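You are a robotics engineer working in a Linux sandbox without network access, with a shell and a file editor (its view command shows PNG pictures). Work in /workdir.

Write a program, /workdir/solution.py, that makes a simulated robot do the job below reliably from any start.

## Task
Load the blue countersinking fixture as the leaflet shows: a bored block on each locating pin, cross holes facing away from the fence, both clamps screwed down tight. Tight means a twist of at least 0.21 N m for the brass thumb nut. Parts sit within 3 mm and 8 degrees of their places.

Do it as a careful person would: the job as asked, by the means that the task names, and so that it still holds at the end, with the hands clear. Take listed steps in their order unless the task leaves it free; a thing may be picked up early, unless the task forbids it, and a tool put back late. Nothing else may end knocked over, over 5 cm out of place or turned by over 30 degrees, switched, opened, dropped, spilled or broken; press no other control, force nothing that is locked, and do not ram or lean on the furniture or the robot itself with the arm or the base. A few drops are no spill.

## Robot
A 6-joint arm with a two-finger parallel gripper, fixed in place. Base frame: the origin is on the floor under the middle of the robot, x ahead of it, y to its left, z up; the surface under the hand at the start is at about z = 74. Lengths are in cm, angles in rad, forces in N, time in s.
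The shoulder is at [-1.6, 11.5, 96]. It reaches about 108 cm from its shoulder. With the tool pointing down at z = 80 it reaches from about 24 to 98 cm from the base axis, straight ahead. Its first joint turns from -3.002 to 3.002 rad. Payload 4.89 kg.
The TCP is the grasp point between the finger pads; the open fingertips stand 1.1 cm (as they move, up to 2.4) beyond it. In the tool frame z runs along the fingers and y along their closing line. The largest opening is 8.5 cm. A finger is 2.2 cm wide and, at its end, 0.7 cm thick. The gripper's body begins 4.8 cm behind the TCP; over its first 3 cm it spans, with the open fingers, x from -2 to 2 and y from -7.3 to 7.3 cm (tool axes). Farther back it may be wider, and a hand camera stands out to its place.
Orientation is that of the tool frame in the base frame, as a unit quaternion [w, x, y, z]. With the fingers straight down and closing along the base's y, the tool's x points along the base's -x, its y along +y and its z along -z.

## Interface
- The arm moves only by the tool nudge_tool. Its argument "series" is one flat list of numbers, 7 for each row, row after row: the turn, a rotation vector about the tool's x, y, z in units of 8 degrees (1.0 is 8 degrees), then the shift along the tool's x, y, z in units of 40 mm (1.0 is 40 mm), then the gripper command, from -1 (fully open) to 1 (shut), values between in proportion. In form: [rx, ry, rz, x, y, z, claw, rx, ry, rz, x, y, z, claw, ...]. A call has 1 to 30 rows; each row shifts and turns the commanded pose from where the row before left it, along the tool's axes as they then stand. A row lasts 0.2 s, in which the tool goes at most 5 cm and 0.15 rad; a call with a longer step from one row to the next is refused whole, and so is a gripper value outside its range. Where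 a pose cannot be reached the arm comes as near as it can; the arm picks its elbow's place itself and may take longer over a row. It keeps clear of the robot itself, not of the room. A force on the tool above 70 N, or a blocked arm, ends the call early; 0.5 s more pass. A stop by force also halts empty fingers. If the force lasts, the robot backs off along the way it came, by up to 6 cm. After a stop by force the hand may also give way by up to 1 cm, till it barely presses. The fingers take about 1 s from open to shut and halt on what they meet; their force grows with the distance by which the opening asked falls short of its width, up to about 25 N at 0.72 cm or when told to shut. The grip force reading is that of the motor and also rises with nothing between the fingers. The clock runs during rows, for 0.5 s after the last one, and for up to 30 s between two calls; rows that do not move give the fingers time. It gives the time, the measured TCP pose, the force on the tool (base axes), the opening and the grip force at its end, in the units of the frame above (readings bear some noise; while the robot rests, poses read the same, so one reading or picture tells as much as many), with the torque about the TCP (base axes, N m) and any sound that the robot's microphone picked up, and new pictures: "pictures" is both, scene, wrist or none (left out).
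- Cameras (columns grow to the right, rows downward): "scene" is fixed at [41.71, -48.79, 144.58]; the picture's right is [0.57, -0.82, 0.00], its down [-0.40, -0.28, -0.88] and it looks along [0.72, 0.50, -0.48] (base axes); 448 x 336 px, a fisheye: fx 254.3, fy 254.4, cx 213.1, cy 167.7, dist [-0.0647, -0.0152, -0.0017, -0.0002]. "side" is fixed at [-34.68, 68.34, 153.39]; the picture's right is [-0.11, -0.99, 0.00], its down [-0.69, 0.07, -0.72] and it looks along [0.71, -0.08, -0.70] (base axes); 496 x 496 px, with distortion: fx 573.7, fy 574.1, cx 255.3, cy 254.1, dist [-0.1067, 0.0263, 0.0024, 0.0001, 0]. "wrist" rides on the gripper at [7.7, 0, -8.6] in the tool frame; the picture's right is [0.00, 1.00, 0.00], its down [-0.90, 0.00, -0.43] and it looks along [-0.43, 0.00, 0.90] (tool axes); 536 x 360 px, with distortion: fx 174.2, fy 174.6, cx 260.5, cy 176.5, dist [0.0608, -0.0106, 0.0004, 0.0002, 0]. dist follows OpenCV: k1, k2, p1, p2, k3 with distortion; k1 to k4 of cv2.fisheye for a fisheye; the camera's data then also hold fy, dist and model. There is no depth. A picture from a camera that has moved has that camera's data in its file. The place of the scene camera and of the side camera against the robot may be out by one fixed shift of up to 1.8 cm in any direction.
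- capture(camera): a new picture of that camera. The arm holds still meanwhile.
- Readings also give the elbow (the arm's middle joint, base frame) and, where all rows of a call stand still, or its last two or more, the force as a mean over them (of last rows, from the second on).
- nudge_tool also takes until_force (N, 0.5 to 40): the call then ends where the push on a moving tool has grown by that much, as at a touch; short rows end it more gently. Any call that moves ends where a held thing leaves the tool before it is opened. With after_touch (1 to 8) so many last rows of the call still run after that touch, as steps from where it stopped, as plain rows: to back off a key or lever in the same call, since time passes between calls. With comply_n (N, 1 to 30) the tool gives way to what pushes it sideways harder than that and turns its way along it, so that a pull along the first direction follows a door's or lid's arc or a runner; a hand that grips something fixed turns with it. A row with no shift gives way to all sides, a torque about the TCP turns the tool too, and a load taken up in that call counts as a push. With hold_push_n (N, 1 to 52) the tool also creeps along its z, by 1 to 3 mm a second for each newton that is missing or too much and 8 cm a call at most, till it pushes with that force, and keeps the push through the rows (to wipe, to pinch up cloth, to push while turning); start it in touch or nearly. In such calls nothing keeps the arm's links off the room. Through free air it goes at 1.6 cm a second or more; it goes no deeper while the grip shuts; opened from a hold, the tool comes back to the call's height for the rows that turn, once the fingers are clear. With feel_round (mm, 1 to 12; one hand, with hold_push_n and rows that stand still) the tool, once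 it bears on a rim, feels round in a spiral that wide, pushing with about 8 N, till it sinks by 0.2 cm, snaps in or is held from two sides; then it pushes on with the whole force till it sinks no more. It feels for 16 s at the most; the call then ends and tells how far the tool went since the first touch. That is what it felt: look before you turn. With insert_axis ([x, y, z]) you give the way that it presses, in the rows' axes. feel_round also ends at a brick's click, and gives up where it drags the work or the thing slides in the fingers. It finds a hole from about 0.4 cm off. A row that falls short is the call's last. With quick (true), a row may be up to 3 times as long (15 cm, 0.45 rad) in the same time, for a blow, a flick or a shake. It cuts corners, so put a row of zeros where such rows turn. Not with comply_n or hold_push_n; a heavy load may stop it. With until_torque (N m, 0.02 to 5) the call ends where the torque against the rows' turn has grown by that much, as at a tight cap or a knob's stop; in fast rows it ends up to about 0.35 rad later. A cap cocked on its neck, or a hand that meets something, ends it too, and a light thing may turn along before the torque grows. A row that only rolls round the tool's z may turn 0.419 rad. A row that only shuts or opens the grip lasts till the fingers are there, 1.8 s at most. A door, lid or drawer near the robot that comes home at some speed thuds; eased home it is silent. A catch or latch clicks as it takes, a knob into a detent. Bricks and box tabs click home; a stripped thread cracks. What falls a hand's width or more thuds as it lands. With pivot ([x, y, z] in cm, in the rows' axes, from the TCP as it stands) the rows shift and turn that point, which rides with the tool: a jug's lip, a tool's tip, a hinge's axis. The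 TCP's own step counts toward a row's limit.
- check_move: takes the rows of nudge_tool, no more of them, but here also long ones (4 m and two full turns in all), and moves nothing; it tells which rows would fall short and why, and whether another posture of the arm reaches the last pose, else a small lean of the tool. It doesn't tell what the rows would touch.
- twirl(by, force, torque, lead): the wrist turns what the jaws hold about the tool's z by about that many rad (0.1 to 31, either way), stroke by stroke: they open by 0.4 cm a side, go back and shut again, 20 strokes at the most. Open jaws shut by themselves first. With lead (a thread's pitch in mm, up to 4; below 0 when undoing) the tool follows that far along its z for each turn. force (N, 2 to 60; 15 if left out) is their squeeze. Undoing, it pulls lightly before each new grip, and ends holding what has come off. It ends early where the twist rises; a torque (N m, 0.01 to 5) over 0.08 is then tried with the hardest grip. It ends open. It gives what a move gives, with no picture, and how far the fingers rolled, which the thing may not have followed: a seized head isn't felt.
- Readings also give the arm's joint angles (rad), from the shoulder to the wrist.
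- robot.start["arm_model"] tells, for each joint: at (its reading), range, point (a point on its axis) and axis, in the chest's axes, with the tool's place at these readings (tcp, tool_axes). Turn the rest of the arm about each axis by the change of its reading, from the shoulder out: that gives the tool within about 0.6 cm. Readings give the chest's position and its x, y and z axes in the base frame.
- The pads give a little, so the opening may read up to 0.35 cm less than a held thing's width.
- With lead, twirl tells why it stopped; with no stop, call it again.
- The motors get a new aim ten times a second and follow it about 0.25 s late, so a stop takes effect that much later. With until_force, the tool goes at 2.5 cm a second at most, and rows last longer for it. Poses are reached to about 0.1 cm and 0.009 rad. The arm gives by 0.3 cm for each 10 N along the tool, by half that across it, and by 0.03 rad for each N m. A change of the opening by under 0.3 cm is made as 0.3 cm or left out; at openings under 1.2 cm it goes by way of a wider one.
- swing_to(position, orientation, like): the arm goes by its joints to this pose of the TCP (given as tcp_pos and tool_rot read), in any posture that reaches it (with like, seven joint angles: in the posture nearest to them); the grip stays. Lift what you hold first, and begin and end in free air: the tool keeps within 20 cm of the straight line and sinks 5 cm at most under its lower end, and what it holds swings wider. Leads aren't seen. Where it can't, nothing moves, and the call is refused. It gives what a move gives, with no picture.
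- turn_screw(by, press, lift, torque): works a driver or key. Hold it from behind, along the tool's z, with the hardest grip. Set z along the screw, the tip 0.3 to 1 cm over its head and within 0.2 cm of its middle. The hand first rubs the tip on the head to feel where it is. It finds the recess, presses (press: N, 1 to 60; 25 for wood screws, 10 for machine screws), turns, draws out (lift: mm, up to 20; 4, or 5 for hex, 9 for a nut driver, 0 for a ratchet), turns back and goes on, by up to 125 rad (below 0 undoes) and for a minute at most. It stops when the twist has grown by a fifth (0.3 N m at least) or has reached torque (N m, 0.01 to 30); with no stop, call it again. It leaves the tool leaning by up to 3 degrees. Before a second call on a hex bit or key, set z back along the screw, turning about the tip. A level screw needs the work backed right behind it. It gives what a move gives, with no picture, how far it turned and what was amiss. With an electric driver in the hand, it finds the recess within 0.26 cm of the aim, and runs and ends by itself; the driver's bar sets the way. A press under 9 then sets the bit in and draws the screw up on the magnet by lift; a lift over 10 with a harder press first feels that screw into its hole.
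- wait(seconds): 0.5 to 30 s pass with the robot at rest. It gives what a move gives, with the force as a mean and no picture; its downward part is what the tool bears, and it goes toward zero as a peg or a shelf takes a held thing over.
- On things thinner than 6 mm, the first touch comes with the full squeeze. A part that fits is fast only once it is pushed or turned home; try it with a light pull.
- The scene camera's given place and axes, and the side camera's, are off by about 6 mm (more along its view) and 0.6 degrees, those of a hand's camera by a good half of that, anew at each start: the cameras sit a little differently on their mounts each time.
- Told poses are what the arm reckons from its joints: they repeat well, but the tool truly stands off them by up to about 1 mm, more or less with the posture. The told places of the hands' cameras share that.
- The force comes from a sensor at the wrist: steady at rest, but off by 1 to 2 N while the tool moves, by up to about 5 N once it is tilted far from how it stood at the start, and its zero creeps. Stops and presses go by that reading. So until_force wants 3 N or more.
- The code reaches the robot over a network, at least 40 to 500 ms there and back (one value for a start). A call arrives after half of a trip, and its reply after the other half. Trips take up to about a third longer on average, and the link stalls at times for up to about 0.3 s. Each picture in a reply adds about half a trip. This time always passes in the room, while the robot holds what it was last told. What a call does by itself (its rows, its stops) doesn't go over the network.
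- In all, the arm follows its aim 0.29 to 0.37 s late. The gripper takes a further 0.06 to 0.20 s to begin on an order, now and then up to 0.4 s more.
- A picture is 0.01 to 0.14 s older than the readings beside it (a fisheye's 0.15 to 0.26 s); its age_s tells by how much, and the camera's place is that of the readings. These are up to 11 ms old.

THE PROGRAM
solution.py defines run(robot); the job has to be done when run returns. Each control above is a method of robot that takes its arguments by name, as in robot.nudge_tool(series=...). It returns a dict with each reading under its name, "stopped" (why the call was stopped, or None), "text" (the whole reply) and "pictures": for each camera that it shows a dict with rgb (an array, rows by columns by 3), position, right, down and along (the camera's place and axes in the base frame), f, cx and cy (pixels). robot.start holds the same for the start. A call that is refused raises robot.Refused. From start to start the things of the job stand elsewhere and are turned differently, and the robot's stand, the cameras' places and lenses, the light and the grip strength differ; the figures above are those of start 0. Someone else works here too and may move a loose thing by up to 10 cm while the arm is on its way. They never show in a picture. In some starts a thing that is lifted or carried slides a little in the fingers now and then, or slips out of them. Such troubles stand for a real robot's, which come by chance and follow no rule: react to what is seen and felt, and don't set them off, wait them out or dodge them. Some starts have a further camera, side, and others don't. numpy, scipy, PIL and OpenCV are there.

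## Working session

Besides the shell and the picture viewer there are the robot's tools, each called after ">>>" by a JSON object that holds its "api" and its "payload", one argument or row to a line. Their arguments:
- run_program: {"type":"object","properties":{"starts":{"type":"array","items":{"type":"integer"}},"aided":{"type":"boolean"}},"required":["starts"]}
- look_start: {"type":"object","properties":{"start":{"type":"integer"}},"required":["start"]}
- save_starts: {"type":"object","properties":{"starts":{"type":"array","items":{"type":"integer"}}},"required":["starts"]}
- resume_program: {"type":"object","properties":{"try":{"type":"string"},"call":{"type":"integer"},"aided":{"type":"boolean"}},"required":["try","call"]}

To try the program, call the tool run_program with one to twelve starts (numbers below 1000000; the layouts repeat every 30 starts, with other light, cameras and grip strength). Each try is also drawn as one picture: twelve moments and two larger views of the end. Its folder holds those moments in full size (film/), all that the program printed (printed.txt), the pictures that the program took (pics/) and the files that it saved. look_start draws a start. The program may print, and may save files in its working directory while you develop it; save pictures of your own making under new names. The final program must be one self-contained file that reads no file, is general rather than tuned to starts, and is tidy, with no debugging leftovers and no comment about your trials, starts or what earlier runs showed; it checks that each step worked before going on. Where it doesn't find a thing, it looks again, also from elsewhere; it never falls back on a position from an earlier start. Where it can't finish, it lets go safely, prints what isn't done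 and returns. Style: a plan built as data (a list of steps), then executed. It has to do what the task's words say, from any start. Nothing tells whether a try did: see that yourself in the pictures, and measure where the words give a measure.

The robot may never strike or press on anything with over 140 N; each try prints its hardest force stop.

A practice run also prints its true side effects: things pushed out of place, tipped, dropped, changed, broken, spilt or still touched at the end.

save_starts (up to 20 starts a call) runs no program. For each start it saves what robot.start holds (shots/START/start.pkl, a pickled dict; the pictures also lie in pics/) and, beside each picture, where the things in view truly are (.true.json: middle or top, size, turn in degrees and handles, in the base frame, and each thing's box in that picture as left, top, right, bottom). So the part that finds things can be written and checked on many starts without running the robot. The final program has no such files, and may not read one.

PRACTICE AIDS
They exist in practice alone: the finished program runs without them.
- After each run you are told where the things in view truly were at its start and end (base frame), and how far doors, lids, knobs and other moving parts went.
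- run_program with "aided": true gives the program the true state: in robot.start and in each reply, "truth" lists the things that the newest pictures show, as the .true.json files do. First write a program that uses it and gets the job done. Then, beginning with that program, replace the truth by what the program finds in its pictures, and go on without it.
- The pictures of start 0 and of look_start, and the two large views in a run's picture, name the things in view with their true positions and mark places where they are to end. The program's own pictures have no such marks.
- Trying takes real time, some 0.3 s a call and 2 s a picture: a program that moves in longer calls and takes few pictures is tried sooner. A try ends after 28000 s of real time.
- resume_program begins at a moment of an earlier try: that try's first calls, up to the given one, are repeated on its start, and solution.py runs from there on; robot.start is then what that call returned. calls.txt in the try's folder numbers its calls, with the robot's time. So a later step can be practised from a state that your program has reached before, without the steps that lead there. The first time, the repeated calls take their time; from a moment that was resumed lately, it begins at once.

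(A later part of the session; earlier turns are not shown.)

```bash
cd /workdir && cat src/60_job.py; cat dev/recorder.py
```

```text
# --------------------------------------------------------------------------- the job

STROKE = 5.2         # how far the wrist turns a nut in one go
NUT_OPENING = 4.4
TIGHT = 0.33         # the twist aimed for, in N m
TIGHT_ENOUGH = 0.25  # the least that will do where the fingers slip sooner
ATTEMPTS = 8
FLOORS = (0.0, 2.1, 6.6)  # where a part can come to lie: bench, plate or stand, fitted blocks

# Survey stations in the fixture's frame, as (x, y, z, lean); the sets are used in turn.
STATIONS = (
    ((0, -8, 19.5, 0), (24, -8, 19.5, 0), (27, 7, 19.5, 0.25),
     (0, 7, 19.5, 0.25), (-27, 7, 19.5, 0.25), (-24, -8, 19.5, 0)),
    ((11, -13, 18, 0), (34, -10, 18, 0), (36, 7, 20, 0.25), (12, 5, 18, 0.1),
     (-12, 5, 18, 0.1), (-34, 4, 20, 0.25), (-36, -11, 18, 0), (-11, -13, 18, 0)),
)


@dataclass(frozen=True)
class Step:
    """An action of the job, on the part of a kind that belongs at x along the fixture.

    The part's middle ends at height z, `entry` below where it first meets its hole, pin or stud.
    """
    action: str
    kind: Kind
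    x: float = 0.0
    z: float = 0.0
    entry: float = 0.0

    def __str__(self):
        return f"{self.action} the {self.kind.name}" + (f" at {self.x:+.1f} cm" if self.x else "")


PLAN = [Step("locate", FIXTURE),
        *(Step("fit", PIN, x, 2.6, 1.5) for x in HOLES_X),
        *(Step("fit", BLOCK, x, 4.8, 1.7) for x in HOLES_X),
        *(Step("fit", CLAMP, x, 7.2, 3.4) for x in STUDS_X),
        *(Step("fit", WASHER, x, 8.05, 1.4) for x in STUDS_X),
        *(Step("start", NUT, x, 10.1, 0.2) for x in STUDS_X),
        *(Step("tighten", NUT, x, 9.4) for x in STUDS_X)]


class Job:
    def __init__(self, robot):
        self.arm = Arm(robot)
        self.mount = np.zeros(6)
        self.fixture = None
        self.fitted, self.loose, self.views = {}, [], []
        self.heights = self.bare = np.zeros(np.round(2 * MAP_HALF[::-1] / CELL).astype(int) + 1, np.float32)
        self.held = None  # (part, grip)

    # ---- moving and looking

    def go(self, *goals, **options):
        stopped = self.arm.move(*goals, **options)
        if stopped:
            raise Trouble(f"the arm was stopped: {stopped}")

    def things(self, but=None):
        return [Part(FIXTURE, self.fixture)] + [
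            part for part in (*self.fitted.values(), *self.loose) if part is not but]

    def room(self, but=None):
        return Room(self.fixture, self.heights, self.things(but))

    def route(self, goal, opening=None):
        """Poses that lead up, over whatever is in the way, and down to the goal."""
        arm, room = self.arm, self.room()
        points = hand_points(round(arm.opening, 1), round(opening or arm.opening, 1))
        if self.held:
            points = np.r_[points, self.held[1].tool.local(self.held[0].kind.points)]
        for z in np.arange(max(arm.pose.pos[2], goal.pos[2]), self.fixture.pos[2] + 36, 1.5):
            vias = [arm.within_reach(pose.at_height(z)) for pose in (arm.pose, goal)]
            swept = (pose.frame.world(points) for pose in vias[:1] + arm.path(*vias, 2.0))
            if all(room.headroom(hand) > 1.2 and hand[:, 2].min() > self.fixture.pos[2] + 4.7
                   for hand in swept):
                return *vias, goal
        raise Trouble("there is no clear way for the hand")

    def look(self, *goals, opening=None):
        self.go(*goals, opening=opening, rest=2, picture=True)
        return View(self.arm.reading, self.mount)

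    def look_from(self, goal, opening=None):
        return self.look(*self.route(goal, opening), opening=opening)

    def station(self, x, y, z, lean=0.0, yaw=0.0):
        """A pose given in the fixture's frame; with yaw 0 the camera faces the fence."""
        pose = Pose(self.fixture.at(x, y, z), self.fixture.yaw + math.pi / 2 + yaw, lean)
        return self.arm.within_reach(pose)

    # ---- finding things

    def find_fixture(self):
        """Sweep the wrist camera over the benches until it shows a blue bar with four holes."""
        arm, height = self.arm, BENCH_GUESS + 32

        def bearing_of(point):
            return math.atan2(*(point - arm.base)[1::-1])

        def outlook(bearing, radius):
            return Pose(np.r_[(arm.base + radius * heading(bearing))[:2], height], bearing)

        first = bearing_of(arm.pose.pos)
        bearings = sorted(np.arange(-3, 4) * 0.55, key=lambda bearing: abs(bearing - first))
        for radius, bearing in itertools.product((55, 72), bearings):
            now = bearing_of(arm.pose.pos)
            arc = np.linspace(now, bearing, math.ceil(abs(bearing - now) / 0.6) + 1)[1:]
            view = self.look(arm.pose.at_height(height), *(outlook(b, radius) for b in arc))
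            for bar, _ in blue_bars(view, BENCH_GUESS)[:2]:
                for z in (height, height - 10):
                    outward = bearing_of(bar.pos)
                    yaw = outward + wrap(bar.yaw + math.pi / 2 - outward, math.pi)
                    view = self.look(Pose(np.r_[bar.pos[:2], z], yaw))
                    bar = next((other for other, length in blue_bars(view, BENCH_GUESS)
                                if length > 24 and apart(other.pos, bar.pos) < 16), None)
                    if bar is None:
                        break
                self.fixture = bar and fixture_in(view, bar)
                if self.fixture:
                    return
                self.go(arm.pose.at_height(height))
        raise Trouble("the fixture was not found")

    def calibrate(self):
        """Fix the camera's mount and the fixture's place, by its holes and a touch on its plate."""
        stations = ((0, -1, 20), (0, 0, 15), (0, -4, 15, 0.45), (0, -1, 15, -0.35),
                    (-3, -3, 16, 0, math.pi / 2), (3, -3, 16, 0, -math.pi / 2))
        views = [self.look(self.station(*station)) for station in stations]
        self.mount, self.fixture = calibrate(views, self.fixture, self.mount)
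        touch = self.station(0, -1.5, PLATE_TOP + fingertip(0))
        self.go(touch.raised(10), opening=0)
        self.go(touch.raised(1.5), until_force=5)
        touched = self.arm.move(touch.raised(-0.8), step=0.12, until_force=4)
        error = self.arm.tool.pos[2] - touch.pos[2]
        if touched and abs(error) < 0.5:
            self.mount, self.fixture = calibrate(views, self.fixture, self.mount, self.fixture.pos[2] + error)
        self.go(touch.raised(10))

    def survey(self, wanted=None, thorough=False):
        """Find all loose things anew; look from more places while none of the wanted kind shows."""
        self.views = []
        for stations in STATIONS:
            self.views += [self.look_from(self.station(*station), FULL_OPENING) for station in stations]
            if thorough and stations is not STATIONS[-1]:
                continue
            self.take_stock()
            if wanted is None or any(part.kind is wanted for part in self.loose):
                return
        raise Trouble(f"no loose {wanted.name} is in sight")

    def take_stock(self):
        self.loose = []
        for floor, kind in itertools.product(FLOORS, (STAND, BLOCK, CLAMP, NUT, PIN, WASHER)):
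            self.loose += self.find_all(kind, floor)
        self.heights, self.bare = chart(self.fixture, self.views, self.things())

    def find_all(self, kind, floor):
        """The parts of a kind, not yet accounted for, that lie on a face about that high."""
        others, found = self.things(), []
        missing = kind.count - sum(thing.kind is kind for thing in others)
        if not missing or floor and kind is STAND:
            return []
        ground = Room(self.fixture, 0 * self.heights, [
            thing for thing in others if thing.kind in (FIXTURE, STAND) or thing not in self.loose])
        for spot in candidates(kind, self.views, self.fixture.pos + UP * floor, 52):
            x, y, _ = self.fixture.local(spot)
            height = ground.height_at(spot)
            if abs(x) < 46 and abs(y) < 30 and abs(height - floor) < 0.3:
                part = locate(kind, spot + UP * (height - floor), self.views, others)
                if part and part.match > (0.4 if floor else 0.25) and all(
                        np.linalg.norm(part.pos - other.pos) > 2
                        for other in found + others if other.kind not in (FIXTURE, STAND)):
                    found.append(part)
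        return sorted(found, key=lambda part: -part.match)[:missing]

    def find_cross_hole(self, block):
        """Look at a block's sides until it is clear which has the hole, and turn its frame to match."""
        others, room = self.things(but=block), self.room(but=block)
        planner, evidence = Planner(self.arm, self.room()), np.full(4, np.nan)
        normals = [block.frame.rot @ heading(side * math.pi / 2) for side in range(4)]

        def shows(pose, side):
            eye, middle = pose.frame.world(CAMERA_PLACE), block.pos + 2.2 * normals[side]
            return ((eye - middle) @ normals[side] > 0.47 * np.linalg.norm(eye - middle)
                    and room.sees(eye, middle - UP))

        outlooks = []
        for around, back, aside, lean, z in itertools.product(
                np.arange(8) * math.pi / 4, (16, 13), (0, 1.1, -1.1), (0.4,), (13, 17)):
            yaw = block.frame.yaw + around + aside
            pose = Pose(np.zeros(3), yaw, lean * (aside == 0))
            eye = block.pos - heading(yaw - aside) * back * z / 13 + UP * z
            pose = pose.shifted(eye - pose.frame.world(CAMERA_PLACE))
            cost = planner.cost(pose.raised(-1.5), 5.8)
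            if cost < 2:
                outlooks.append((cost + 0.02 * apart(pose.pos, self.arm.pose.pos), pose))
        views = self.views
        for _ in range(5):
            for view in views:
                evidence = np.fmax(evidence, cross_hole_evidence(block, view, others))
            blank = evidence < 0.1
            if (evidence > 0.22).sum() == 1 or blank.sum() == 3:
                side = np.argmax(evidence > 0.22) if (evidence > 0.22).any() else np.argmin(blank)
                block.frame = block.frame.moved(np.r_[0, 0, 0, UP * (side + 1) * math.pi / 2])
                block.faced = True
                return
            gains = [sum(shows(pose, side) for side in np.nonzero(~blank)[0]) - 0.3 * cost
                     for cost, pose in outlooks]
            if max(gains, default=0) <= 0:
                return
            views = [self.look_from(outlooks.pop(np.argmax(gains))[1], 5.8)]

    def confirm(self, part, grip):
        """Look at a part from just over a grip and refine its place; False if it lies another way up."""
        view = self.look_from(grip.pose(part).raised(HOVER), grip.opening)
        others, views = self.things(but=part), [view]
        seen = match_shape(part.kind, [part.frame], views, others, search=0.8)
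        if seen is None:
            return True
        if seen.match < 0.55 or apart(seen.pos, part.pos) > 0.5:
            raise Trouble(f"the {part.kind.name} is no longer where it was")
        if part.frame.tilt > 0.1:
            views += best_views(self.views, part.pos, 2)
            other = locate(part.kind, part.pos - UP * part.kind.height_at(part.frame.rot[2]), views, others)
            if other and abs(other.frame.tilt - part.frame.tilt) > 0.2:
                part.frame = other.frame
                return False
        seen, edges = fit_edges(seen, views, others, ON_A_LEVEL)
        if edges < 0.3 or abs(wrap(seen.frame.yaw - part.frame.yaw)) > 0.2 and part.kind.symmetry:
            raise Trouble(f"the {part.kind.name} no longer lies as it did")
        part.frame = seen.frame
        return True

    # ---- choosing

    def free_spots(self, but=None):
        """Roomy spots of bare bench in front of the fixture, best first."""
        room = self.room(but)
        bench = cv2.morphologyEx(self.bare, cv2.MORPH_CLOSE, disc(4 / CELL))
        space = np.minimum(room.space, CELL * cv2.distanceTransform(bench.astype(np.uint8), cv2.DIST_L2, 5))
        local = grid(np.zeros(3), heading(0), heading(math.pi / 2), *MAP_HALF, CELL)
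        merit = np.minimum(space, 7) - 0.03 * np.linalg.norm(local - [0, -10, 0], axis=2)
        merit[(local[..., 1] > 2) | (np.abs(local[..., 0]) > 28)] = 0
        spots = []
        for _ in range(4):
            best = np.unravel_index(merit.argmax(), merit.shape)
            if merit[best] > 2.5 or not spots:
                spots.append(self.fixture.world(local[best]))
            merit[np.linalg.norm(local - local[best], axis=2) < 6] = 0
        return spots

    def best_grip(self, part, seat):
        """The cheapest way to take a part straight to the seat or, failing that, to a free spot."""
        planner = Planner(self.arm, self.room(but=part))
        picks, best = planner.picks(part), (math.inf, None)
        for cost, grip in picks:
            if cost < best[0]:
                best = min(best, (cost + planner.fitting(part, grip, seat)[0], grip), key=price)
        spots = self.free_spots(but=part) if best[0] > DETOUR else []
        for cost, grip in picks:
            for onward, _ in planner.setting_down(part, grip, spots, best[0] - cost)[:1]:
                best = cost + onward, grip
        return best[1]

    def ease(self, part):
        """How hard a part is to pick up and stand upright; the least goes first."""
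        picks = Planner(self.arm, self.room(but=part)).picks(part)
        return picks[0][0] + part.frame.tilt if picks else math.inf

    # ---- handling

    def pick(self, part, grip):
        pose = grip.pose(part)
        self.go(pose.raised(HOVER - 1), pose, step=0.5, until_force=5)
        self.arm.move(opening=0)
        if not grip.holds(self.arm.opening):
            raise Trouble(f"the {part.kind.name} was not gripped")
        held = Frame(self.arm.tool.local(part.pos) * [1, 0, 1], grip.tool.rot.T)
        self.held = part, replace(grip, tool=held.inverse())
        self.loose.remove(part)

    def check_hold(self, view):
        """See how far the held part has slid down in the fingers."""
        part, grip = self.held
        if not grip.holds(self.arm.opening):
            raise Trouble(f"the {part.kind.name} has slipped")
        tool = self.arm.tool
        part, down = in_hand(part, grip, tool), np.r_[-UP, 0, 0, 0]
        fits = [(*fit_edges(replace(part, frame=part.frame.moved(slide * down)), [view], [],
                            np.array([0.3 * down])), slide) for slide in (0, 0.35, 0.7, 1.05)]
        seen = max(fits, key=lambda fit: fit[1] - 0.15 * fit[2])[0]
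        self.held = self.held[0], replace(grip, tool=seen.frame.inverse().times(tool))

    def let_go(self, opening):
        self.arm.move(opening=opening)
        self.held = None

    def rise(self, by=HOVER):
        self.go(self.arm.pose.raised(by), step=2)

    def set_down(self):
        part, grip = self.held
        planner = Planner(self.arm, self.room())
        options = [(cost + planner.prospect(in_hand(part, grip, pose.frame)), pose)
                   for cost, pose in planner.setting_down(part, grip, self.free_spots())[:24]]
        if not options:
            raise Trouble(f"there is no place to put the {part.kind.name} down")
        _, pose = min(options, key=price)
        self.go(*self.route(pose.raised(HOVER)))
        self.arm.move(pose.raised(1.5), step=0.5, until_force=5)
        self.arm.move(pose.raised(-0.6), step=0.1, until_force=3)
        self.let_go(grip.width + 1.6)
        self.rise()

    def slide_clear(self, part):
        """Press on a part that the fingers cannot get round, and slide it into the open."""
        plan = Planner(self.arm, self.room(but=part)).sliding(part)
        if plan is None:
            raise Trouble(f"the hand cannot get at the {part.kind.name}")
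        pose, shift = plan
        self.go(*self.route(pose.raised(HOVER), 0), opening=0)
        self.go(pose.raised(0.8), step=0.5, until_force=5)
        if self.arm.move(pose.raised(-0.4), step=0.1, until_force=4):
            self.arm.move(self.arm.pose.shifted(shift), step=0.25, hold_push_n=8)
        self.rise()

    def fetch(self, step):
        """Get a part into the hand the way it has to be held; some need putting down in between."""
        seat = self.seat(step)
        for _ in range(8):
            if not any(part.kind is step.kind for part in self.loose):
                self.survey(step.kind)
            part = min((part for part in self.loose if part.kind is step.kind), key=self.ease)
            if part.kind is BLOCK and part.stands and not part.faced:
                self.find_cross_hole(part)
            grip = self.best_grip(part, seat)
            if grip is None:
                self.slide_clear(part)
                self.survey()
            elif self.confirm(part, grip):
                self.pick(part, grip)
                if Planner(self.arm, self.room()).fitting(*self.held, seat)[1]:
                    return
                self.set_down()
                self.survey()
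        raise Trouble(f"the {step.kind.name} cannot be turned the right way")

    def lower_onto(self, step):
        """Carry the held part over its seat and lower it; returns the pose that has it seated."""
        seat = self.seat(step)
        _, pose = Planner(self.arm, self.room()).fitting(*self.held, seat)
        self.check_hold(self.look_from(pose.raised(step.entry + 2.0)))
        pose = holding(self.held[1], UP, pose.yaw, seat.pos)
        if not self.arm.move(pose.raised(step.entry + 0.4), step=0.4, until_force=5):
            self.press_to(pose)
        return pose

    def press_to(self, pose, force=6):
        self.arm.move(self.arm.pose.at_height(pose.pos[2] - 0.8), step=0.15, until_force=force)

    def feel_for_hole(self):
        down = -self.arm.aim.rot[2]
        self.arm.move(rest=3, hold_push_n=8, feel_round=4, insert_axis=[float(v) for v in down])

    def regrip(self, pose):
        """Open the fingers, turn back round a nut and grip it again; returns the free hand's torque."""
        arm = self.arm
        arm.move(opening=NUT_OPENING)
        self.go(replace(pose, yaw=arm.pose.yaw))
        arm.twist(pose.pos, arm.roll(arm.pose) - arm.roll(pose), 14)
        zero = arm.torque
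        arm.move(pose, opening=0)
        if abs(arm.opening - 2 * NUT.radius) > 0.35:
            raise Trouble("the thumb nut was not gripped")
        return zero

    def wring(self, pose):
        """Turn a nut on in small steps, and return the highest twist that it bore.

        The twist is read at rest, since jolts make it seem higher while the hand turns.
        """
        zero, twist = self.regrip(pose), 0.0
        for _ in range(20):
            if twist > TIGHT or self.arm.twist(pose.pos, 0.06 if twist > 0.12 else 0.2, 3):
                break
            twist = max(twist, self.arm.torque - zero)
        return twist

    # ---- the actions of the plan

    def locate(self, _):
        self.find_fixture()
        self.calibrate()
        self.survey()

    def fit(self, step):
        self.fetch(step)
        pose = self.lower_onto(step)

        def stuck():
            return self.arm.opening > 0.5 and self.arm.tool.pos[2] > pose.pos[2] + 0.6

        for _ in range(2):
            if stuck():
                self.feel_for_hole()
                self.press_to(pose, 8)
        if stuck():
            raise Trouble(f"the {step.kind.name} does not go on")
        self.let_go(self.held[1].release)
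        self.rise(HOVER + step.entry)

    def start(self, step):
        """Turn a nut on its stud until a light pull shows that the thread holds it."""
        arm = self.arm
        self.fetch(step)
        pose = self.lower_onto(step)
        for _ in range(3):
            arm.twist(self.seat(step).pos, STROKE, 26, hold_push_n=5, until_torque=0.15)
            touching = arm.pose
            if arm.move(touching.raised(0.5), step=0.1, until_force=4) and arm.opening > 2:
                arm.move(touching, step=0.1)
                self.let_go(NUT_OPENING)
                self.rise()
                return
            if arm.opening < 2:
                break
            self.go(replace(touching.raised(0.5), yaw=pose.yaw))
            self.press_to(pose, 5)
            self.feel_for_hole()
        raise Trouble("the thumb nut does not take the thread")

    def tighten(self, step):
        """Run a nut down stroke by stroke, then turn it slowly until the twist is high enough."""
        arm, centre = self.arm, self.seat(step).pos
        pose = Pose(centre + UP * (NUT.tips + 0.1 + fingertip(2 * NUT.radius)), 0)
        pose = replace(pose, yaw=arm.bearing(pose)[0] + STROKE / 2)
        self.go(*self.route(pose.raised(HOVER), NUT_OPENING), opening=NUT_OPENING)
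        self.go(pose, step=0.5, until_force=5)
        for _ in range(12):
            self.regrip(pose)
            if arm.twist(centre, STROKE, 15, until_torque=0.12):
                break
        twist = self.wring(pose)
        if twist < TIGHT:
            twist = max(twist, self.wring(pose))
        self.let_go(NUT_OPENING)
        self.rise()
        if twist < TIGHT_ENOUGH:
            raise Trouble(f"the thumb nut bears only {twist:.2f} N m")

    # ---- checking and recovering

    def seat(self, step):
        return Frame(self.fixture.at(step.x, 0, step.z), self.fixture.rot)

    def inspect(self, step):
        """Look at the step's seat from in front, and note the part as fitted if it is there."""
        part = Part(step.kind, self.seat(step))
        view = self.look_from(self.station(step.x, -3, 13, 0.3))
        others = [thing for thing in self.things()
                  if thing.kind is not step.kind or apart(thing.pos, part.pos) > 1]
        if not sits(part, view, others):
            return False
        self.fitted[step.kind, step.x] = part
        return True

    def withdraw(self):
        """Get the hand clear of everything, and put down what it still holds."""
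        if self.arm.opening < 0.5:
            self.held = None
        if not self.held:
            self.arm.move(opening=min(self.arm.opening + 0.8, FULL_OPENING))
        self.arm.move(self.arm.pose.raised(HOVER), step=2)
        if self.held:
            self.set_down()

    def complete(self, step):
        """Carry out a step and check it; after any trouble, look round and try again."""
        for attempt in range(ATTEMPTS):
            try:
                if attempt:
                    self.withdraw()
                if attempt and step.entry:
                    if self.inspect(step):
                        return
                    self.survey(step.kind, thorough=attempt > 2)
                getattr(self, step.action)(step)
                if step.kind is FIXTURE or self.inspect(step):
                    return
                raise Trouble(f"the {step.kind.name} is not seen on its seat")
            except Trouble as trouble:
                print(f"Trying to {step}: {trouble}")
        raise Trouble(f"could not {step}")


def run(robot):
    job, steps = Job(robot), list(PLAN)
    try:
        while steps:
            job.complete(steps[0])
            steps.pop(0)
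    except Trouble as trouble:
        print(f"Stopped: {trouble}. Not done: {'; '.join(map(str, steps))}.")
    with contextlib.suppress(Trouble):
        job.withdraw()


# ---- practice only
import pickle as _pickle, time as _time, sys as _sys, builtins as _b
_run = run
_LOG = []
class _Recorder:
    def __init__(s, robot):
        s._r, s.start, s.Refused, s.log = robot, robot.start, robot.Refused, [("start", {}, s._strip(robot.start))]
    def _strip(s, r):
        r = dict(r)
        r["pictures"] = {c: dict(p, rgb=cv2.imencode(".png", np.asarray(p["rgb"]))[1]) for c, p in (r.get("pictures") or {}).items() if c == "wrist"}
        return r
    def __getattr__(s, name):
        def call(**kw):
            r = getattr(s._r, name)(**kw)
            f, stack, job, step = _sys._getframe(1), [], None, None
            while f:
                if isinstance(f.f_locals.get("self"), Job):
                    job = f.f_locals["self"]; stack.append(f.f_code.co_name)
                    if isinstance(f.f_locals.get("step"), Step): step = f.f_locals["step"]
                f = f.f_back
            d = s._strip(r); d["_stack"] = stack[::-1]; d["_step"] = str(step)
            if job is not None and job.fixture is not None:
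                d["_fix"] = (job.fixture.pos, job.fixture.yaw); d["_mount"] = job.mount
                d["_held"] = job.held and (job.held[0].kind.name, job.held[1].tool.pos, job.held[1].tool.rot)
            s.log.append((name, kw, d))
            return r
        return call
def print(*a):
    _b.print(f"[{len(_REC.log) - 1}]", *[str(x).replace("Trying to ", "").replace("the ", "")[:95] for x in a])
def run(robot):
    global _REC
    _REC = _Recorder(robot)
    try:
        _run(_REC)
    finally:
        _pickle.dump(_REC.log, open("rec.pkl", "wb"))
        _b.print("cpu", round(_time.process_time()))
```

>>> {"api": "run_program", "payload": {
  "starts": [41,42,43,44,45,47,48,51,54,55,58,35],
  "aided": true
}}

```text
start 41: the program ran to its end; ended at 1410 s after 353 calls; force stops 0; side effects: cs clamp0 on the floor; picture: runs/021_start41/film.png
truly, at the start (base frame, cm): locating pin middle [75.0, 14.1, 76.0], turned -163.0 degrees; bored steel block middle [61.5, 42.4, 75.8], turned 78.0 degrees; locating pin middle [61.2, 5.3, 76.0], turned -157.0 degrees; bored steel block middle [58.9, 31.0, 75.8], turned 169.0 degrees; locating pin middle [50.3, 28.0, 76.0], turned -164.0 degrees; bored steel block middle [62.8, 21.7, 75.8], turned 133.0 degrees; locating pin middle [96.6, 0.5, 76.0], turned -84.0 degrees; bored steel block middle [73.9, 33.0, 75.8], turned -51.0 degrees; bridge clamp middle [76.1, -9.9, 75.0], turned 97.0 degrees; thick washer middle [76.6, 27.4, 74.2], turned 123.0 degrees; bridge clamp middle [82.3, -0.2, 75.0], turned -137.0 degrees; thick washer middle [70.3, -1.6, 74.2], turned 24.0 degrees; brass thumb nut middle [88.5, 19.5, 74.8], turned -33.0 degrees; brass thumb nut middle [84.0, -6.6, 74.8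], turned 99.0 degrees
truly, at the end (base frame, cm): locating pin middle [71.1, 25.3, 76.7], turned 155.0 degrees; bored steel block middle [86.1, 10.3, 78.8], turned -45.0 degrees; locating pin middle [81.3, 15.1, 76.7], turned 173.0 degrees; bored steel block middle [71.1, 25.3, 78.8], turned -45.0 degrees; locating pin middle [76.0, 20.5, 76.7], turned 135.0 degrees; bored steel block middle [76.0, 20.5, 78.8], turned -44.0 degrees; locating pin middle [86.1, 10.3, 76.7], turned -26.0 degrees; bored steel block middle [81.3, 15.2, 78.8], turned -45.0 degrees; bridge clamp middle [4.1, 45.9, 1.0], turned -179.0 degrees; thick washer middle [76.6, 27.4, 74.2], turned 123.0 degrees; bridge clamp middle [73.5, 22.9, 80.8], turned 135.0 degrees; thick washer middle [70.3, -1.6, 74.2], turned 24.0 degrees; brass thumb nut middle [88.5, 19.5, 74.8], turned -33.0 degrees; brass thumb nut middle [84.0, -6.6, 74.8], turned 99.0 degrees; locating pin stand middle [69.8, 9.0, 75.0], turned -45.0 degrees; black air plug middle [50.2, 45.4, 74.7], turned 135.0 degrees
[41] fit locating pin at +3.8 cm: arm was stopped: stopped in row 5: held thing left tool; commanded
[77] fit locating pin at +10.6 cm: arm was stopped: stopped in row 5: held thing left tool; commande
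[138] fit bored block at +3.8 cm: arm was stopped: stopped in row 6: held thing left tool; commanded 
[187] fit clamp at -7.2 cm: arm was stopped: stopped in row 6: held thing left tool; commanded pose i
[200] fit clamp at -7.2 cm: arm was stopped: stopped in row 17: held thing left tool; commanded pose 
[232] fit clamp at +7.2 cm: no loose clamp is in sight
[249] fit clamp at +7.2 cm: no loose clamp is in sight
[266] fit clamp at +7.2 cm: no loose clamp is in sight
[283] fit clamp at +7.2 cm: no loose clamp is in sight
[300] fit clamp at +7.2 cm: no loose clamp is in sight
[317] fit clamp at +7.2 cm: no loose clamp is in sight
[334] fit clamp at +7.2 cm: no loose clamp is in sight
[351] fit clamp at +7.2 cm: no loose clamp is in sight
[351] Stopped: could not fit clamp at +7.2 cm. Not done: fit clamp at +7.2 cm; fit washer at -7.2 cm;
cpu 148

start 42: the program ran to its end; ended at 821 s after 293 calls; force stops 0; side effects: none; picture: runs/021_start42/film.png
truly, at the start (base frame, cm): locating pin middle [15.3, 97.2, 76.0], turned 57.0 degrees; bored steel block middle [8.8, 73.7, 75.8], turned 73.0 degrees; locating pin middle [24.7, 39.3, 76.0], turned -44.0 degrees; bored steel block middle [0.2, 72.4, 75.8], turned -68.0 degrees; locating pin middle [33.2, 37.6, 76.0], turned 32.0 degrees; bored steel block middle [1.9, 83.0, 75.8], turned -25.0 degrees; locating pin middle [37.1, 66.8, 76.0], turned -160.0 degrees; bored steel block middle [20.7, 86.7, 75.8], turned -10.0 degrees; bridge clamp middle [27.1, 79.1, 75.0], turned -170.0 degrees; thick washer middle [26.2, 45.1, 74.2], turned 54.0 degrees; bridge clamp middle [33.1, 47.0, 75.0], turned -19.0 degrees; thick washer middle [46.0, 60.2, 74.2], turned -2.0 degrees; brass thumb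 nut middle [40.3, 48.9, 74.8], turned 154.0 degrees; brass thumb nut middle [29.4, 58.5, 74.8], turned 111.0 degrees; locating pin stand middle [16.8, 62.0, 75.0], turned -45.0 degrees; fixture leaflet middle [43.5, 88.8, 87.3], turned -45.0 degrees
truly, at the end (base frame, cm): locating pin middle [28.2, 68.2, 76.7], turned -32.0 degrees; bored steel block middle [33.1, 63.4, 78.8], turned -45.0 degrees; locating pin middle [18.1, 78.3, 76.7], turned 46.0 degrees; bored steel block middle [28.2, 68.2, 78.8], turned -44.0 degrees; locating pin middle [22.9, 73.5, 76.7], turned 134.0 degrees; bored steel block middle [22.9, 73.6, 78.8], turned -45.0 degrees; locating pin middle [33.1, 63.4, 76.7], turned -73.0 degrees; bored steel block middle [18.1, 78.3, 78.8], turned -45.0 degrees; bridge clamp middle [30.7, 65.8, 80.8], turned -44.0 degrees; thick washer middle [30.7, 65.8, 82.0], turned -18.0 degrees; bridge clamp middle [20.5, 75.9, 80.8], turned -45.0 degrees; thick washer middle [20.5, 76.0, 82.0], turned 59.0 degrees; brass thumb nut middle [20.5, 75.9, 83.1], turned -75.0 degrees; brass thumb nut middle [30.7, 65.8, 83.1], turned -133.0 degrees; locating pin stand middle [16.8, 62.0, 75.0], turned -45.0 degrees; fixture leaflet middle [43.5, 88.8, 87.3], turned -45.0 degrees
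[57] fit bored block at -10.6 cm: bored block is no longer where it was
cpu 37

start 43: the program ran to its end; ended at 903 s after 305 calls; force stops 0; side effects: none; picture: runs/021_start43/film.png
truly, at the start (base frame, cm): locating pin middle [7.3, 88.8, 76.0], turned 144.0 degrees; bored steel block middle [29.0, 47.2, 75.8], turned -43.0 degrees; locating pin middle [41.3, 50.2, 76.0], turned -38.0 degrees; bored steel block middle [13.2, 85.2, 75.8], turned -105.0 degrees; locating pin middle [33.5, 84.0, 76.0], turned 166.0 degrees; bored steel block middle [36.0, 77.9, 75.8], turned 42.0 degrees; locating pin middle [49.7, 67.1, 76.0], turned 178.0 degrees; bored steel block middle [20.1, 76.9, 75.8], turned 68.0 degrees; bridge clamp middle [48.7, 45.9, 75.0], turned 113.0 degrees; thick washer middle [55.0, 54.8, 74.2], turned -56.0 degrees; bridge clamp middle [39.9, 43.0, 75.0], turned 172.0 degrees; thick washer middle [39.6, 35.0, 74.2], turned 114.0 degrees; brass thumb nut middle [39.6, 55.1, 74.8], turned -35.0 degrees; brass thumb nut middle [46.0, 71.9, 74.8], turned -137.0 degrees
truly, at the end (base frame, cm): locating pin middle [38.9, 64.6, 76.7], turned 159.0 degrees; bored steel block middle [33.5, 70.1, 78.8], turned -45.0 degrees; locating pin middle [33.5, 70.0, 76.7], turned 54.0 degrees; bored steel block middle [28.7, 74.8, 78.8], turned -45.0 degrees; locating pin middle [43.7, 59.8, 76.7], turned -165.0 degrees; bored steel block middle [43.7, 59.8, 78.8], turned -44.0 degrees; locating pin middle [28.7, 74.8, 76.7], turned -94.0 degrees; bored steel block middle [38.9, 64.6, 78.8], turned -44.0 degrees; bridge clamp middle [31.1, 72.4, 80.8], turned 135.0 degrees; thick washer middle [41.3, 62.3, 82.0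], turned -44.0 degrees; bridge clamp middle [41.3, 62.3, 80.8], turned 136.0 degrees; thick washer middle [31.1, 72.5, 82.0], turned 80.0 degrees; brass thumb nut middle [41.3, 62.2, 83.1], turned 70.0 degrees; brass thumb nut middle [31.1, 72.4, 83.1], turned -30.0 degrees; locating pin stand middle [27.4, 58.5, 75.0], turned -45.0 degrees; fixture leaflet middle [54.1, 85.3, 87.3], turned -45.0 degrees
[102] fit clamp at -7.2 cm: clamp was not gripped
[132] fit washer at -7.2 cm: washer was not gripped
[144] fit washer at -7.2 cm: washer was not gripped
cpu 35

start 44: the program ran to its end; ended at 1203 s after 379 calls; force stops 0; side effects: none; picture: runs/021_start44/film.png
truly, at the start (base frame, cm): locating pin middle [38.2, 49.7, 76.0], turned 154.0 degrees; bored steel block middle [30.7, 83.3, 75.8], turned -77.0 degrees; locating pin middle [34.9, 58.0, 76.0], turned 82.0 degrees; bored steel block middle [10.7, 94.1, 75.8], turned -13.0 degrees; locating pin middle [32.2, 47.3, 76.0], turned -65.0 degrees; bored steel block middle [9.4, 74.2, 75.8], turned 69.0 degrees; locating pin middle [24.9, 68.0, 76.0], turned -95.0 degrees; bored steel block middle [3.5, 69.9, 75.8], turned 111.0 degrees; bridge clamp middle [40.6, 72.3, 75.0], turned -155.0 degrees; thick washer middle [18.8, 54.7, 74.2], turned 107.0 degrees; bridge clamp middle [50.3, 64.8, 75.0], turned 163.0 degrees; thick washer middle [34.9, 37.3, 74.2], turned 9.0 degrees; brass thumb nut middle [46.8, 54.2, 74.8], turned -70.0 degrees; brass thumb nut middle [37.9, 80.6, 74.8], turned -131.0 degrees
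truly, at the end (base frame, cm): locating pin middle [30.0, 73.6, 76.7], turned -116.0 degrees; bored steel block middle [40.2, 63.4, 78.8], turned -44.0 degrees; locating pin middle [35.3, 68.2, 76.7], turned 162.0 degrees; bored steel block middle [35.3, 68.2, 78.8], turned -44.0 degrees; locating pin middle [25.2, 78.4, 76.7], turned 21.0 degrees; bored steel block middle [30.0, 73.6, 78.8], turned -45.0 degrees; locating pin middle [40.2, 63.4, 76.7], turned -124.0 degrees; bored steel block middle [25.2, 78.4, 78.8], turned -45.0 degrees; bridge clamp middle [37.8, 65.8, 80.8], turned -45.0 degrees; thick washer middle [27.6, 76.0, 82.0], turned 151.0 degrees; bridge clamp middle [27.6, 76.0, 80.8], turned -45.0 degrees; thick washer middle [37.8, 65.8, 82.0], turned -36.0 degrees; brass thumb nut middle [37.8, 65.8, 83.1], turned 32.0 degrees; brass thumb nut middle [27.6, 75.9, 83.1], turned -25.0 degrees; locating pin stand middle [23.8, 62.0, 75.0], turned -45.0 degrees; fixture leaflet middle [50.6, 88.8, 87.3], turned -45.0 degrees
[22] fit locating pin at -10.6 cm: locating pin was not gripped
cpu 106

start 45: the program ran to its end; ended at 827 s after 288 calls; force stops 0; side effects: none; picture: runs/021_start45/film.png
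truly, at the start (base frame, cm): locating pin middle [53.2, 75.3, 76.0], turned 24.0 degrees; bored steel block middle [41.6, 86.7, 75.8], turned 135.0 degrees; locating pin middle [26.8, 64.6, 76.0], turned 105.0 degrees; bored steel block middle [47.6, 79.2, 75.8], turned -39.0 degrees; locating pin middle [29.0, 87.4, 76.0], turned 113.0 degrees; bored steel block middle [21.9, 80.0, 75.8], turned 75.0 degrees; locating pin middle [68.7, 55.8, 76.0], turned 173.0 degrees; bored steel block middle [48.4, 50.4, 75.8], turned -67.0 degrees; bridge clamp middle [59.1, 56.8, 75.0], turned 126.0 degrees; thick washer middle [50.4, 41.0, 74.2], turned 103.0 degrees; bridge clamp middle [60.9, 66.5, 75.0], turned -39.0 degrees; thick washer middle [60.1, 39.8, 74.2], turned 27.0 degrees; brass thumb nut middle [35.0, 53.2, 74.8], turned -142.0 degrees; brass thumb nut middle [48.4, 61.1, 74.8], turned -131.0 degrees
truly, at the end (base frame, cm): locating pin middle [54.3, 63.4, 76.7], turned -65.0 degrees; bored steel block middle [49.6, 68.2, 78.8], turned -45.0 degrees; locating pin middle [44.1, 73.5, 76.7], turned 179.0 degrees; bored steel block middle [54.3, 63.4, 78.8], turned -45.0 degrees; locating pin middle [49.5, 68.2, 76.7], turned -174.0 degrees; bored steel block middle [39.3, 78.3, 78.8], turned -45.0 degrees; locating pin middle [39.3, 78.3, 76.7], turned -83.0 degrees; bored steel block middle [44.1, 73.5, 78.8], turned -45.0 degrees; bridge clamp middle [41.7, 75.9, 80.8], turned 135.0 degrees; thick washer middle [41.7, 75.9, 82.0], turned 134.0 degrees; bridge clamp middle [52.0, 65.8, 80.8], turned -44.0 degrees; thick washer middle [52.0, 65.8, 82.0], turned 41.0 degrees; brass thumb nut middle [41.7, 75.9, 83.1], turned -30.0 degrees; brass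 thumb nut middle [51.9, 65.8, 83.1], turned -12.0 degrees; locating pin stand middle [38.0, 62.0, 75.0], turned -45.0 degrees; fixture leaflet middle [65.7, 86.9, 87.3], turned -43.0 degrees
cpu 40

start 47: the program ran to its end; ended at 845 s after 271 calls; force stops 0; side effects: none; picture: runs/021_start47/film.png
truly, at the start (base frame, cm): locating pin middle [17.4, 77.6, 76.0], turned -176.0 degrees; bored steel block middle [13.7, 72.0, 75.8], turned 12.0 degrees; locating pin middle [33.3, 83.1, 76.0], turned 51.0 degrees; bored steel block middle [39.9, 77.7, 75.8], turned 82.0 degrees; locating pin middle [38.2, 45.3, 76.0], turned 53.0 degrees; bored steel block middle [19.4, 86.2, 75.8], turned -27.0 degrees; locating pin middle [20.5, 56.0, 76.0], turned 103.0 degrees; bored steel block middle [0.7, 77.5, 75.8], turned -8.0 degrees; bridge clamp middle [43.3, 49.5, 75.0], turned 60.0 degrees; thick washer middle [36.0, 57.9, 74.2], turned -125.0 degrees; bridge clamp middle [28.2, 48.1, 75.0], turned -41.0 degrees; thick washer middle [48.1, 71.0, 74.2], turned 60.0 degrees; brass thumb nut middle [50.2, 56.3, 74.8], turned -148.0 degrees; brass thumb nut middle [39.3, 37.5, 74.8], turned 54.0 degrees; locating pin stand middle [27.4, 58.5, 75.0], turned -45.0 degrees
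truly, at the end (base frame, cm): locating pin middle [33.5, 70.0, 76.7], turned -118.0 degrees; bored steel block middle [43.7, 59.8, 78.8], turned -44.0 degrees; locating pin middle [28.7, 74.8, 76.7], turned 127.0 degrees; bored steel block middle [38.9, 64.6, 78.8], turned -44.0 degrees; locating pin middle [43.7, 59.8, 76.7], turned 142.0 degrees; bored steel block middle [33.5, 70.1, 78.8], turned -44.0 degrees; locating pin middle [38.9, 64.6, 76.7], turned -172.0 degrees; bored steel block middle [28.7, 74.8, 78.8], turned -44.0 degrees; bridge clamp middle [41.3, 62.3, 80.8], turned 136.0 degrees; thick washer middle [41.2, 62.3, 82.0], turned -79.0 degrees; bridge clamp middle [31.1, 72.5, 80.8], turned -44.0 degrees; thick washer middle [31.1, 72.4, 82.0], turned 117.0 degrees; brass thumb nut middle [41.3, 62.2, 83.1], turned 20.0 degrees; brass thumb nut middle [31.1, 72.4, 83.1], turned 174.0 degrees; locating pin stand middle [27.4, 58.5, 75.0], turned -45.0 degrees; fixture leaflet middle [55.2, 85.4, 87.3], turned -46.0 degrees
cpu 24

start 48: the program ran to its end; ended at 905 s after 314 calls; force stops 0; side effects: none; picture: runs/021_start48/film.png
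truly, at the start (base frame, cm): locating pin middle [44.6, 57.4, 76.0], turned 70.0 degrees; bored steel block middle [25.3, 92.1, 75.8], turned 116.0 degrees; locating pin middle [45.2, 48.6, 76.0], turned -168.0 degrees; bored steel block middle [20.8, 70.2, 75.8], turned -38.0 degrees; locating pin middle [43.7, 80.0, 76.0], turned -142.0 degrees; bored steel block middle [33.5, 50.5, 75.8], turned 138.0 degrees; locating pin middle [63.1, 53.6, 76.0], turned 157.0 degrees; bored steel block middle [26.4, 78.0, 75.8], turned 137.0 degrees; bridge clamp middle [49.3, 70.8, 75.0], turned -134.0 degrees; thick washer middle [42.3, 38.0, 74.2], turned -15.0 degrees; bridge clamp middle [52.5, 53.3, 75.0], turned -129.0 degrees; thick washer middle [50.8, 39.2, 74.2], turned 89.0 degrees; brass thumb nut middle [68.1, 51.2, 74.8], turned -49.0 degrees; brass thumb nut middle [64.7, 60.0, 74.8], turned -39.0 degrees; locating pin stand middle [34.4, 58.5, 75.0], turned -45.0 degrees
truly, at the end (base frame, cm): locating pin middle [35.8, 74.8, 76.7], turned 165.0 degrees; bored steel block middle [50.7, 59.9, 78.8], turned -44.0 degrees; locating pin middle [46.0, 64.7, 76.7], turned -63.0 degrees; bored steel block middle [40.6, 70.1, 78.8], turned -45.0 degrees; locating pin middle [40.6, 70.0, 76.7], turned -69.0 degrees; bored steel block middle [35.8, 74.8, 78.8], turned -44.0 degrees; locating pin middle [50.8, 59.8, 76.7], turned 124.0 degrees; bored steel block middle [46.0, 64.7, 78.8], turned -44.0 degrees; bridge clamp middle [38.2, 72.5, 80.8], turned -44.0 degrees; thick washer middle [48.4, 62.3, 82.0], turned -7.0 degrees; bridge clamp middle [48.3, 62.3, 80.8], turned 136.0 degrees; thick washer middle [38.2, 72.5, 82.0], turned 163.0 degrees; brass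 thumb nut middle [38.2, 72.4, 83.1], turned 76.0 degrees; brass thumb nut middle [48.4, 62.2, 83.1], turned 81.0 degrees; locating pin stand middle [34.4, 58.5, 75.0], turned -45.0 degrees; fixture leaflet middle [61.2, 85.3, 87.3], turned -45.0 degrees
[20] fit locating pin at -10.6 cm: locating pin is no longer where it was
[147] fit washer at -7.2 cm: arm was stopped: stopped in row 9: held thing left tool; commanded pose 
cpu 48

start 51: the program ran to its end; ended at 1129 s after 433 calls; force stops 0; side effects: none; picture: runs/021_start51/film.png
truly, at the start (base frame, cm): locating pin middle [29.4, 91.8, 76.0], turned -116.0 degrees; bored steel block middle [37.0, 92.7, 75.8], turned 136.0 degrees; locating pin middle [23.7, 72.3, 76.0], turned 123.0 degrees; bored steel block middle [22.5, 80.0, 75.8], turned 116.0 degrees; locating pin middle [32.3, 74.3, 76.0], turned 100.0 degrees; bored steel block middle [24.8, 64.8, 75.8], turned -48.0 degrees; locating pin middle [59.6, 69.8, 76.0], turned -176.0 degrees; bored steel block middle [30.1, 59.2, 75.8], turned -122.0 degrees; bridge clamp middle [40.3, 48.2, 75.0], turned 71.0 degrees; thick washer middle [66.3, 60.6, 74.2], turned -14.0 degrees; bridge clamp middle [56.1, 56.0, 75.0], turned -49.0 degrees; thick washer middle [68.9, 68.5, 74.2], turned 70.0 degrees; brass thumb nut middle [45.7, 60.1, 74.8], turned 149.0 degrees; brass thumb nut middle [56.1, 48.4, 74.8], turned 114.0 degrees
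truly, at the end (base frame, cm): locating pin middle [50.8, 66.8, 76.7], turned -56.0 degrees; bored steel block middle [50.8, 66.8, 78.8], turned -45.0 degrees; locating pin middle [46.0, 71.7, 76.7], turned -166.0 degrees; bored steel block middle [35.8, 81.9, 78.8], turned -45.0 degrees; locating pin middle [40.6, 77.1, 76.7], turned 173.0 degrees; bored steel block middle [40.6, 77.1, 78.8], turned -45.0 degrees; locating pin middle [35.8, 81.9, 76.7], turned -83.0 degrees; bored steel block middle [46.0, 71.6, 78.8], turned -45.0 degrees; bridge clamp middle [48.4, 69.3, 80.8], turned 135.0 degrees; thick washer middle [38.3, 79.5, 82.0], turned 15.0 degrees; bridge clamp middle [38.3, 79.5, 80.8], turned -45.0 degrees; thick washer middle [48.3, 69.3, 82.0], turned 77.0 degrees; brass thumb nut middle [48.4, 69.3, 83.1], turned -81.0 degrees; brass thumb nut middle [38.2, 79.5, 83.1], turned -115.0 degrees; locating pin stand middle [34.4, 65.5, 75.0], turned -45.0 degrees; fixture leaflet middle [57.8, 95.7, 87.3], turned -47.0 degrees
[116] fit clamp at -7.2 cm: arm was stopped: stopped in row 4: held thing left tool; commanded pose i
[159] fit washer at +7.2 cm: washer was not gripped
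[171] fit washer at +7.2 cm: washer was not gripped
[183] fit washer at +7.2 cm: washer was not gripped
[203] fit washer at +7.2 cm: washer was not gripped
cpu 48

start 54: the program ran to its end; ended at 1087 s after 326 calls; force stops 0; side effects: none; picture: runs/021_start54/film.png
truly, at the start (base frame, cm): locating pin middle [56.2, 62.8, 76.0], turned 21.0 degrees; bored steel block middle [19.0, 70.0, 75.8], turned 132.0 degrees; locating pin middle [51.9, 63.7, 75.2], turned -48.0 degrees; bored steel block middle [9.1, 79.4, 75.8], turned 79.0 degrees; locating pin middle [37.1, 40.8, 76.0], turned 33.0 degrees; bored steel block middle [8.3, 69.1, 75.8], turned -121.0 degrees; locating pin middle [38.8, 78.1, 76.0], turned 46.0 degrees; bored steel block middle [27.7, 78.5, 75.8], turned 57.0 degrees; bridge clamp middle [62.1, 51.0, 75.0], turned -51.0 degrees; thick washer middle [47.8, 70.9, 74.2], turned 96.0 degrees; bridge clamp middle [51.5, 47.6, 75.0], turned 12.0 degrees; thick washer middle [34.7, 35.4, 74.2], turned -111.0 degrees; brass thumb nut middle [42.0, 36.4, 74.8], turned 151.0 degrees; brass thumb nut middle [47.5, 43.2, 74.8], turned 33.0 degrees
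truly, at the end (base frame, cm): locating pin middle [37.1, 66.5, 76.7], turned 111.0 degrees; bored steel block middle [42.5, 61.1, 78.8], turned -45.0 degrees; locating pin middle [42.4, 61.1, 76.7], turned 157.0 degrees; bored steel block middle [32.3, 71.4, 78.8], turned -45.0 degrees; locating pin middle [47.3, 56.3, 76.7], turned -123.0 degrees; bored steel block middle [37.1, 66.5, 78.8], turned -45.0 degrees; locating pin middle [32.2, 71.3, 76.7], turned 123.0 degrees; bored steel block middle [47.3, 56.3, 78.8], turned -44.0 degrees; bridge clamp middle [34.8, 68.9, 80.8], turned -45.0 degrees; thick washer middle [44.8, 58.7, 82.0], turned 66.0 degrees; bridge clamp middle [44.9, 58.7, 80.8], turned 135.0 degrees; thick washer middle [34.7, 68.9, 82.0], turned -141.0 degrees; brass thumb nut middle [34.6, 68.9, 83.1], turned -75.0 degrees; brass thumb nut middle [44.8, 58.7, 83.1], turned 156.0 degrees; locating pin stand middle [30.9, 54.9, 75.0], turned -45.0 degrees; fixture leaflet middle [57.7, 81.7, 87.3], turned -45.0 degrees
[41] fit locating pin at +3.8 cm: arm was stopped: stopped in row 10: held thing left tool; commande
[54] fit locating pin at +3.8 cm: arm was stopped: stopped in row 11: held thing left tool; commande
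cpu 80

start 55: the program ran to its end; ended at 887 s after 333 calls; force stops 0; side effects: none; picture: runs/021_start55/film.png
truly, at the start (base frame, cm): locating pin middle [42.8, 37.2, 76.0], turned 115.0 degrees; bored steel block middle [19.4, 61.9, 75.8], turned 122.0 degrees; locating pin middle [30.5, 46.8, 76.0], turned -172.0 degrees; bored steel block middle [27.8, 84.0, 75.8], turned -21.0 degrees; locating pin middle [44.3, 43.9, 76.0], turned -164.0 degrees; bored steel block middle [8.6, 69.0, 75.8], turned -109.0 degrees; locating pin middle [33.2, 40.0, 76.0], turned -178.0 degrees; bored steel block middle [35.8, 80.0, 75.8], turned 53.0 degrees; bridge clamp middle [44.1, 69.1, 75.0], turned 65.0 degrees; thick washer middle [51.0, 49.9, 74.2], turned -119.0 degrees; bridge clamp middle [51.3, 37.2, 75.0], turned -108.0 degrees; thick washer middle [25.8, 50.1, 74.2], turned -22.0 degrees; brass thumb nut middle [58.7, 47.6, 74.8], turned 44.0 degrees; brass thumb nut middle [49.9, 61.9, 74.8], turned 107.0 degrees
truly, at the end (base frame, cm): locating pin middle [37.1, 66.5, 76.7], turned -139.0 degrees; bored steel block middle [47.2, 56.3, 78.8], turned -45.0 degrees; locating pin middle [32.2, 71.3, 76.7], turned -83.0 degrees; bored steel block middle [32.3, 71.3, 78.8], turned -45.0 degrees; locating pin middle [42.4, 61.1, 76.7], turned -60.0 degrees; bored steel block middle [37.1, 66.5, 78.8], turned -45.0 degrees; locating pin middle [47.2, 56.3, 76.7], turned 102.0 degrees; bored steel block middle [42.4, 61.1, 78.8], turned -45.0 degrees; bridge clamp middle [44.8, 58.7, 80.8], turned 135.0 degrees; thick washer middle [44.8, 58.7, 82.0], turned 119.0 degrees; bridge clamp middle [34.7, 68.9, 80.8], turned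 -45.0 degrees; thick washer middle [34.7, 68.9, 82.0], turned 22.0 degrees; brass thumb nut middle [34.7, 68.9, 83.1], turned 159.0 degrees; brass thumb nut middle [44.8, 58.7, 83.1], turned -151.0 degrees; locating pin stand middle [30.9, 54.9, 75.0], turned -45.0 degrees; fixture leaflet middle [57.7, 81.3, 87.3], turned -44.0 degrees
[135] start thumb nut at -7.2 cm: arm was stopped: stopped in row 5: held thing left tool; commanded 
[148] start thumb nut at -7.2 cm: arm was stopped: stopped in row 7: held thing left tool; commanded 
cpu 30

start 58: the program ran to its end; ended at 938 s after 346 calls; force stops 0; side effects: none; picture: runs/021_start58/film.png
truly, at the start (base frame, cm): locating pin middle [23.7, 63.6, 76.0], turned 44.0 degrees; bored steel block middle [7.2, 86.6, 75.8], turned 63.0 degrees; locating pin middle [41.5, 65.0, 76.0], turned -17.0 degrees; bored steel block middle [34.2, 74.9, 75.8], turned 100.0 degrees; locating pin middle [5.5, 69.7, 76.0], turned -24.0 degrees; bored steel block middle [5.0, 79.1, 75.8], turned 58.0 degrees; locating pin middle [24.1, 85.4, 76.0], turned -17.0 degrees; bored steel block middle [-1.9, 84.7, 75.8], turned 110.0 degrees; bridge clamp middle [0.0, 74.1, 75.0], turned -14.0 degrees; thick washer middle [33.6, 50.7, 74.2], turned 116.0 degrees; bridge clamp middle [3.3, 64.2, 75.0], turned 50.0 degrees; thick washer middle [30.4, 39.4, 74.2], turned -12.0 degrees; brass thumb nut middle [39.2, 48.3, 74.8], turned 27.0 degrees; brass thumb nut middle [43.1, 59.6, 74.8], turned 123.0 degrees; locating pin stand middle [16.8, 62.0, 75.0], turned -45.0 degrees
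truly, at the end (base frame, cm): locating pin middle [22.9, 73.5, 76.7], turned 119.0 degrees; bored steel block middle [28.3, 68.2, 78.8], turned -45.0 degrees; locating pin middle [28.3, 68.2, 76.7], turned 75.0 degrees; bored steel block middle [33.1, 63.3, 78.8], turned -45.0 degrees; locating pin middle [18.1, 78.4, 76.7], turned 33.0 degrees; bored steel block middle [22.9, 73.6, 78.8], turned -45.0 degrees; locating pin middle [33.1, 63.3, 76.7], turned 56.0 degrees; bored steel block middle [18.1, 78.4, 78.8], turned -45.0 degrees; bridge clamp middle [20.5, 75.9, 80.8], turned -45.0 degrees; thick washer middle [30.8, 65.8, 82.0], turned 84.0 degrees; bridge clamp middle [30.7, 65.7, 80.8], turned -45.0 degrees; thick washer middle [20.6, 76.0, 82.0], turned 44.0 degrees; brass thumb nut middle [20.5, 75.9, 83.1], turned 145.0 degrees; brass thumb nut middle [30.7, 65.8, 83.1], turned -149.0 degrees; locating pin stand middle [16.8, 62.0, 75.0], turned -45.0 degrees; fixture leaflet middle [43.5, 88.8, 87.3], turned -45.0 degrees
[56] fit bored block at -10.6 cm: bored block is no longer where it was
cpu 35

start 35: the program ran to its end; ended at 882 s after 309 calls; force stops 0; side effects: none; picture: runs/021_start35/film.png
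truly, at the start (base frame, cm): locating pin middle [68.6, 48.7, 76.0], turned 39.0 degrees; bored steel block middle [72.3, 54.7, 75.8], turned 169.0 degrees; locating pin middle [85.0, 13.1, 76.0], turned -94.0 degrees; bored steel block middle [83.0, 57.5, 75.8], turned -167.0 degrees; locating pin middle [61.9, 47.6, 76.0], turned -35.0 degrees; bored steel block middle [59.8, 57.6, 75.8], turned 140.0 degrees; locating pin middle [58.2, 40.4, 76.0], turned -94.0 degrees; bored steel block middle [59.2, 30.8, 75.8], turned 12.0 degrees; bridge clamp middle [65.1, 4.7, 75.0], turned -86.0 degrees; thick washer middle [83.6, 20.9, 74.2], turned -31.0 degrees; bridge clamp middle [66.6, 11.9, 75.0], turned -9.0 degrees; thick washer middle [71.7, 31.6, 74.2], turned 139.0 degrees; brass thumb nut middle [98.3, 10.7, 74.8], turned -95.0 degrees; brass thumb nut middle [86.2, 6.7, 74.8], turned -68.0 degrees; steel axle middle [64.2, -31.5, 78.4], turned -90.0 degrees; steel axle middle [64.2, -35.5, 78.4], turned -90.0 degrees
truly, at the end (base frame, cm): locating pin middle [78.2, 28.2, 76.7], turned 99.0 degrees; bored steel block middle [78.2, 28.2, 78.8], turned -90.0 degrees; locating pin middle [78.2, 35.8, 76.7], turned -7.0 degrees; bored steel block middle [78.2, 21.5, 78.8], turned -90.0 degrees; locating pin middle [78.2, 42.6, 76.7], turned 26.0 degrees; bored steel block middle [78.1, 35.8, 78.8], turned -90.0 degrees; locating pin middle [78.2, 21.4, 76.7], turned -35.0 degrees; bored steel block middle [78.2, 42.6, 78.8], turned -90.0 degrees; bridge clamp middle [78.2, 39.2, 80.8], turned 90.0 degrees; thick washer middle [78.3, 24.9, 82.0], turned -15.0 degrees; bridge clamp middle [78.3, 24.8, 80.8], turned -90.0 degrees; thick washer middle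 [78.2, 39.2, 82.0], turned 92.0 degrees; brass thumb nut middle [78.2, 24.8, 83.1], turned 3.0 degrees; brass thumb nut middle [78.2, 39.2, 83.1], turned 51.0 degrees; locating pin stand middle [65.7, 32.0, 75.0], turned -90.0 degrees; fixture leaflet middle [101.4, 36.8, 87.3], turned -90.0 degrees
cpu 34
```

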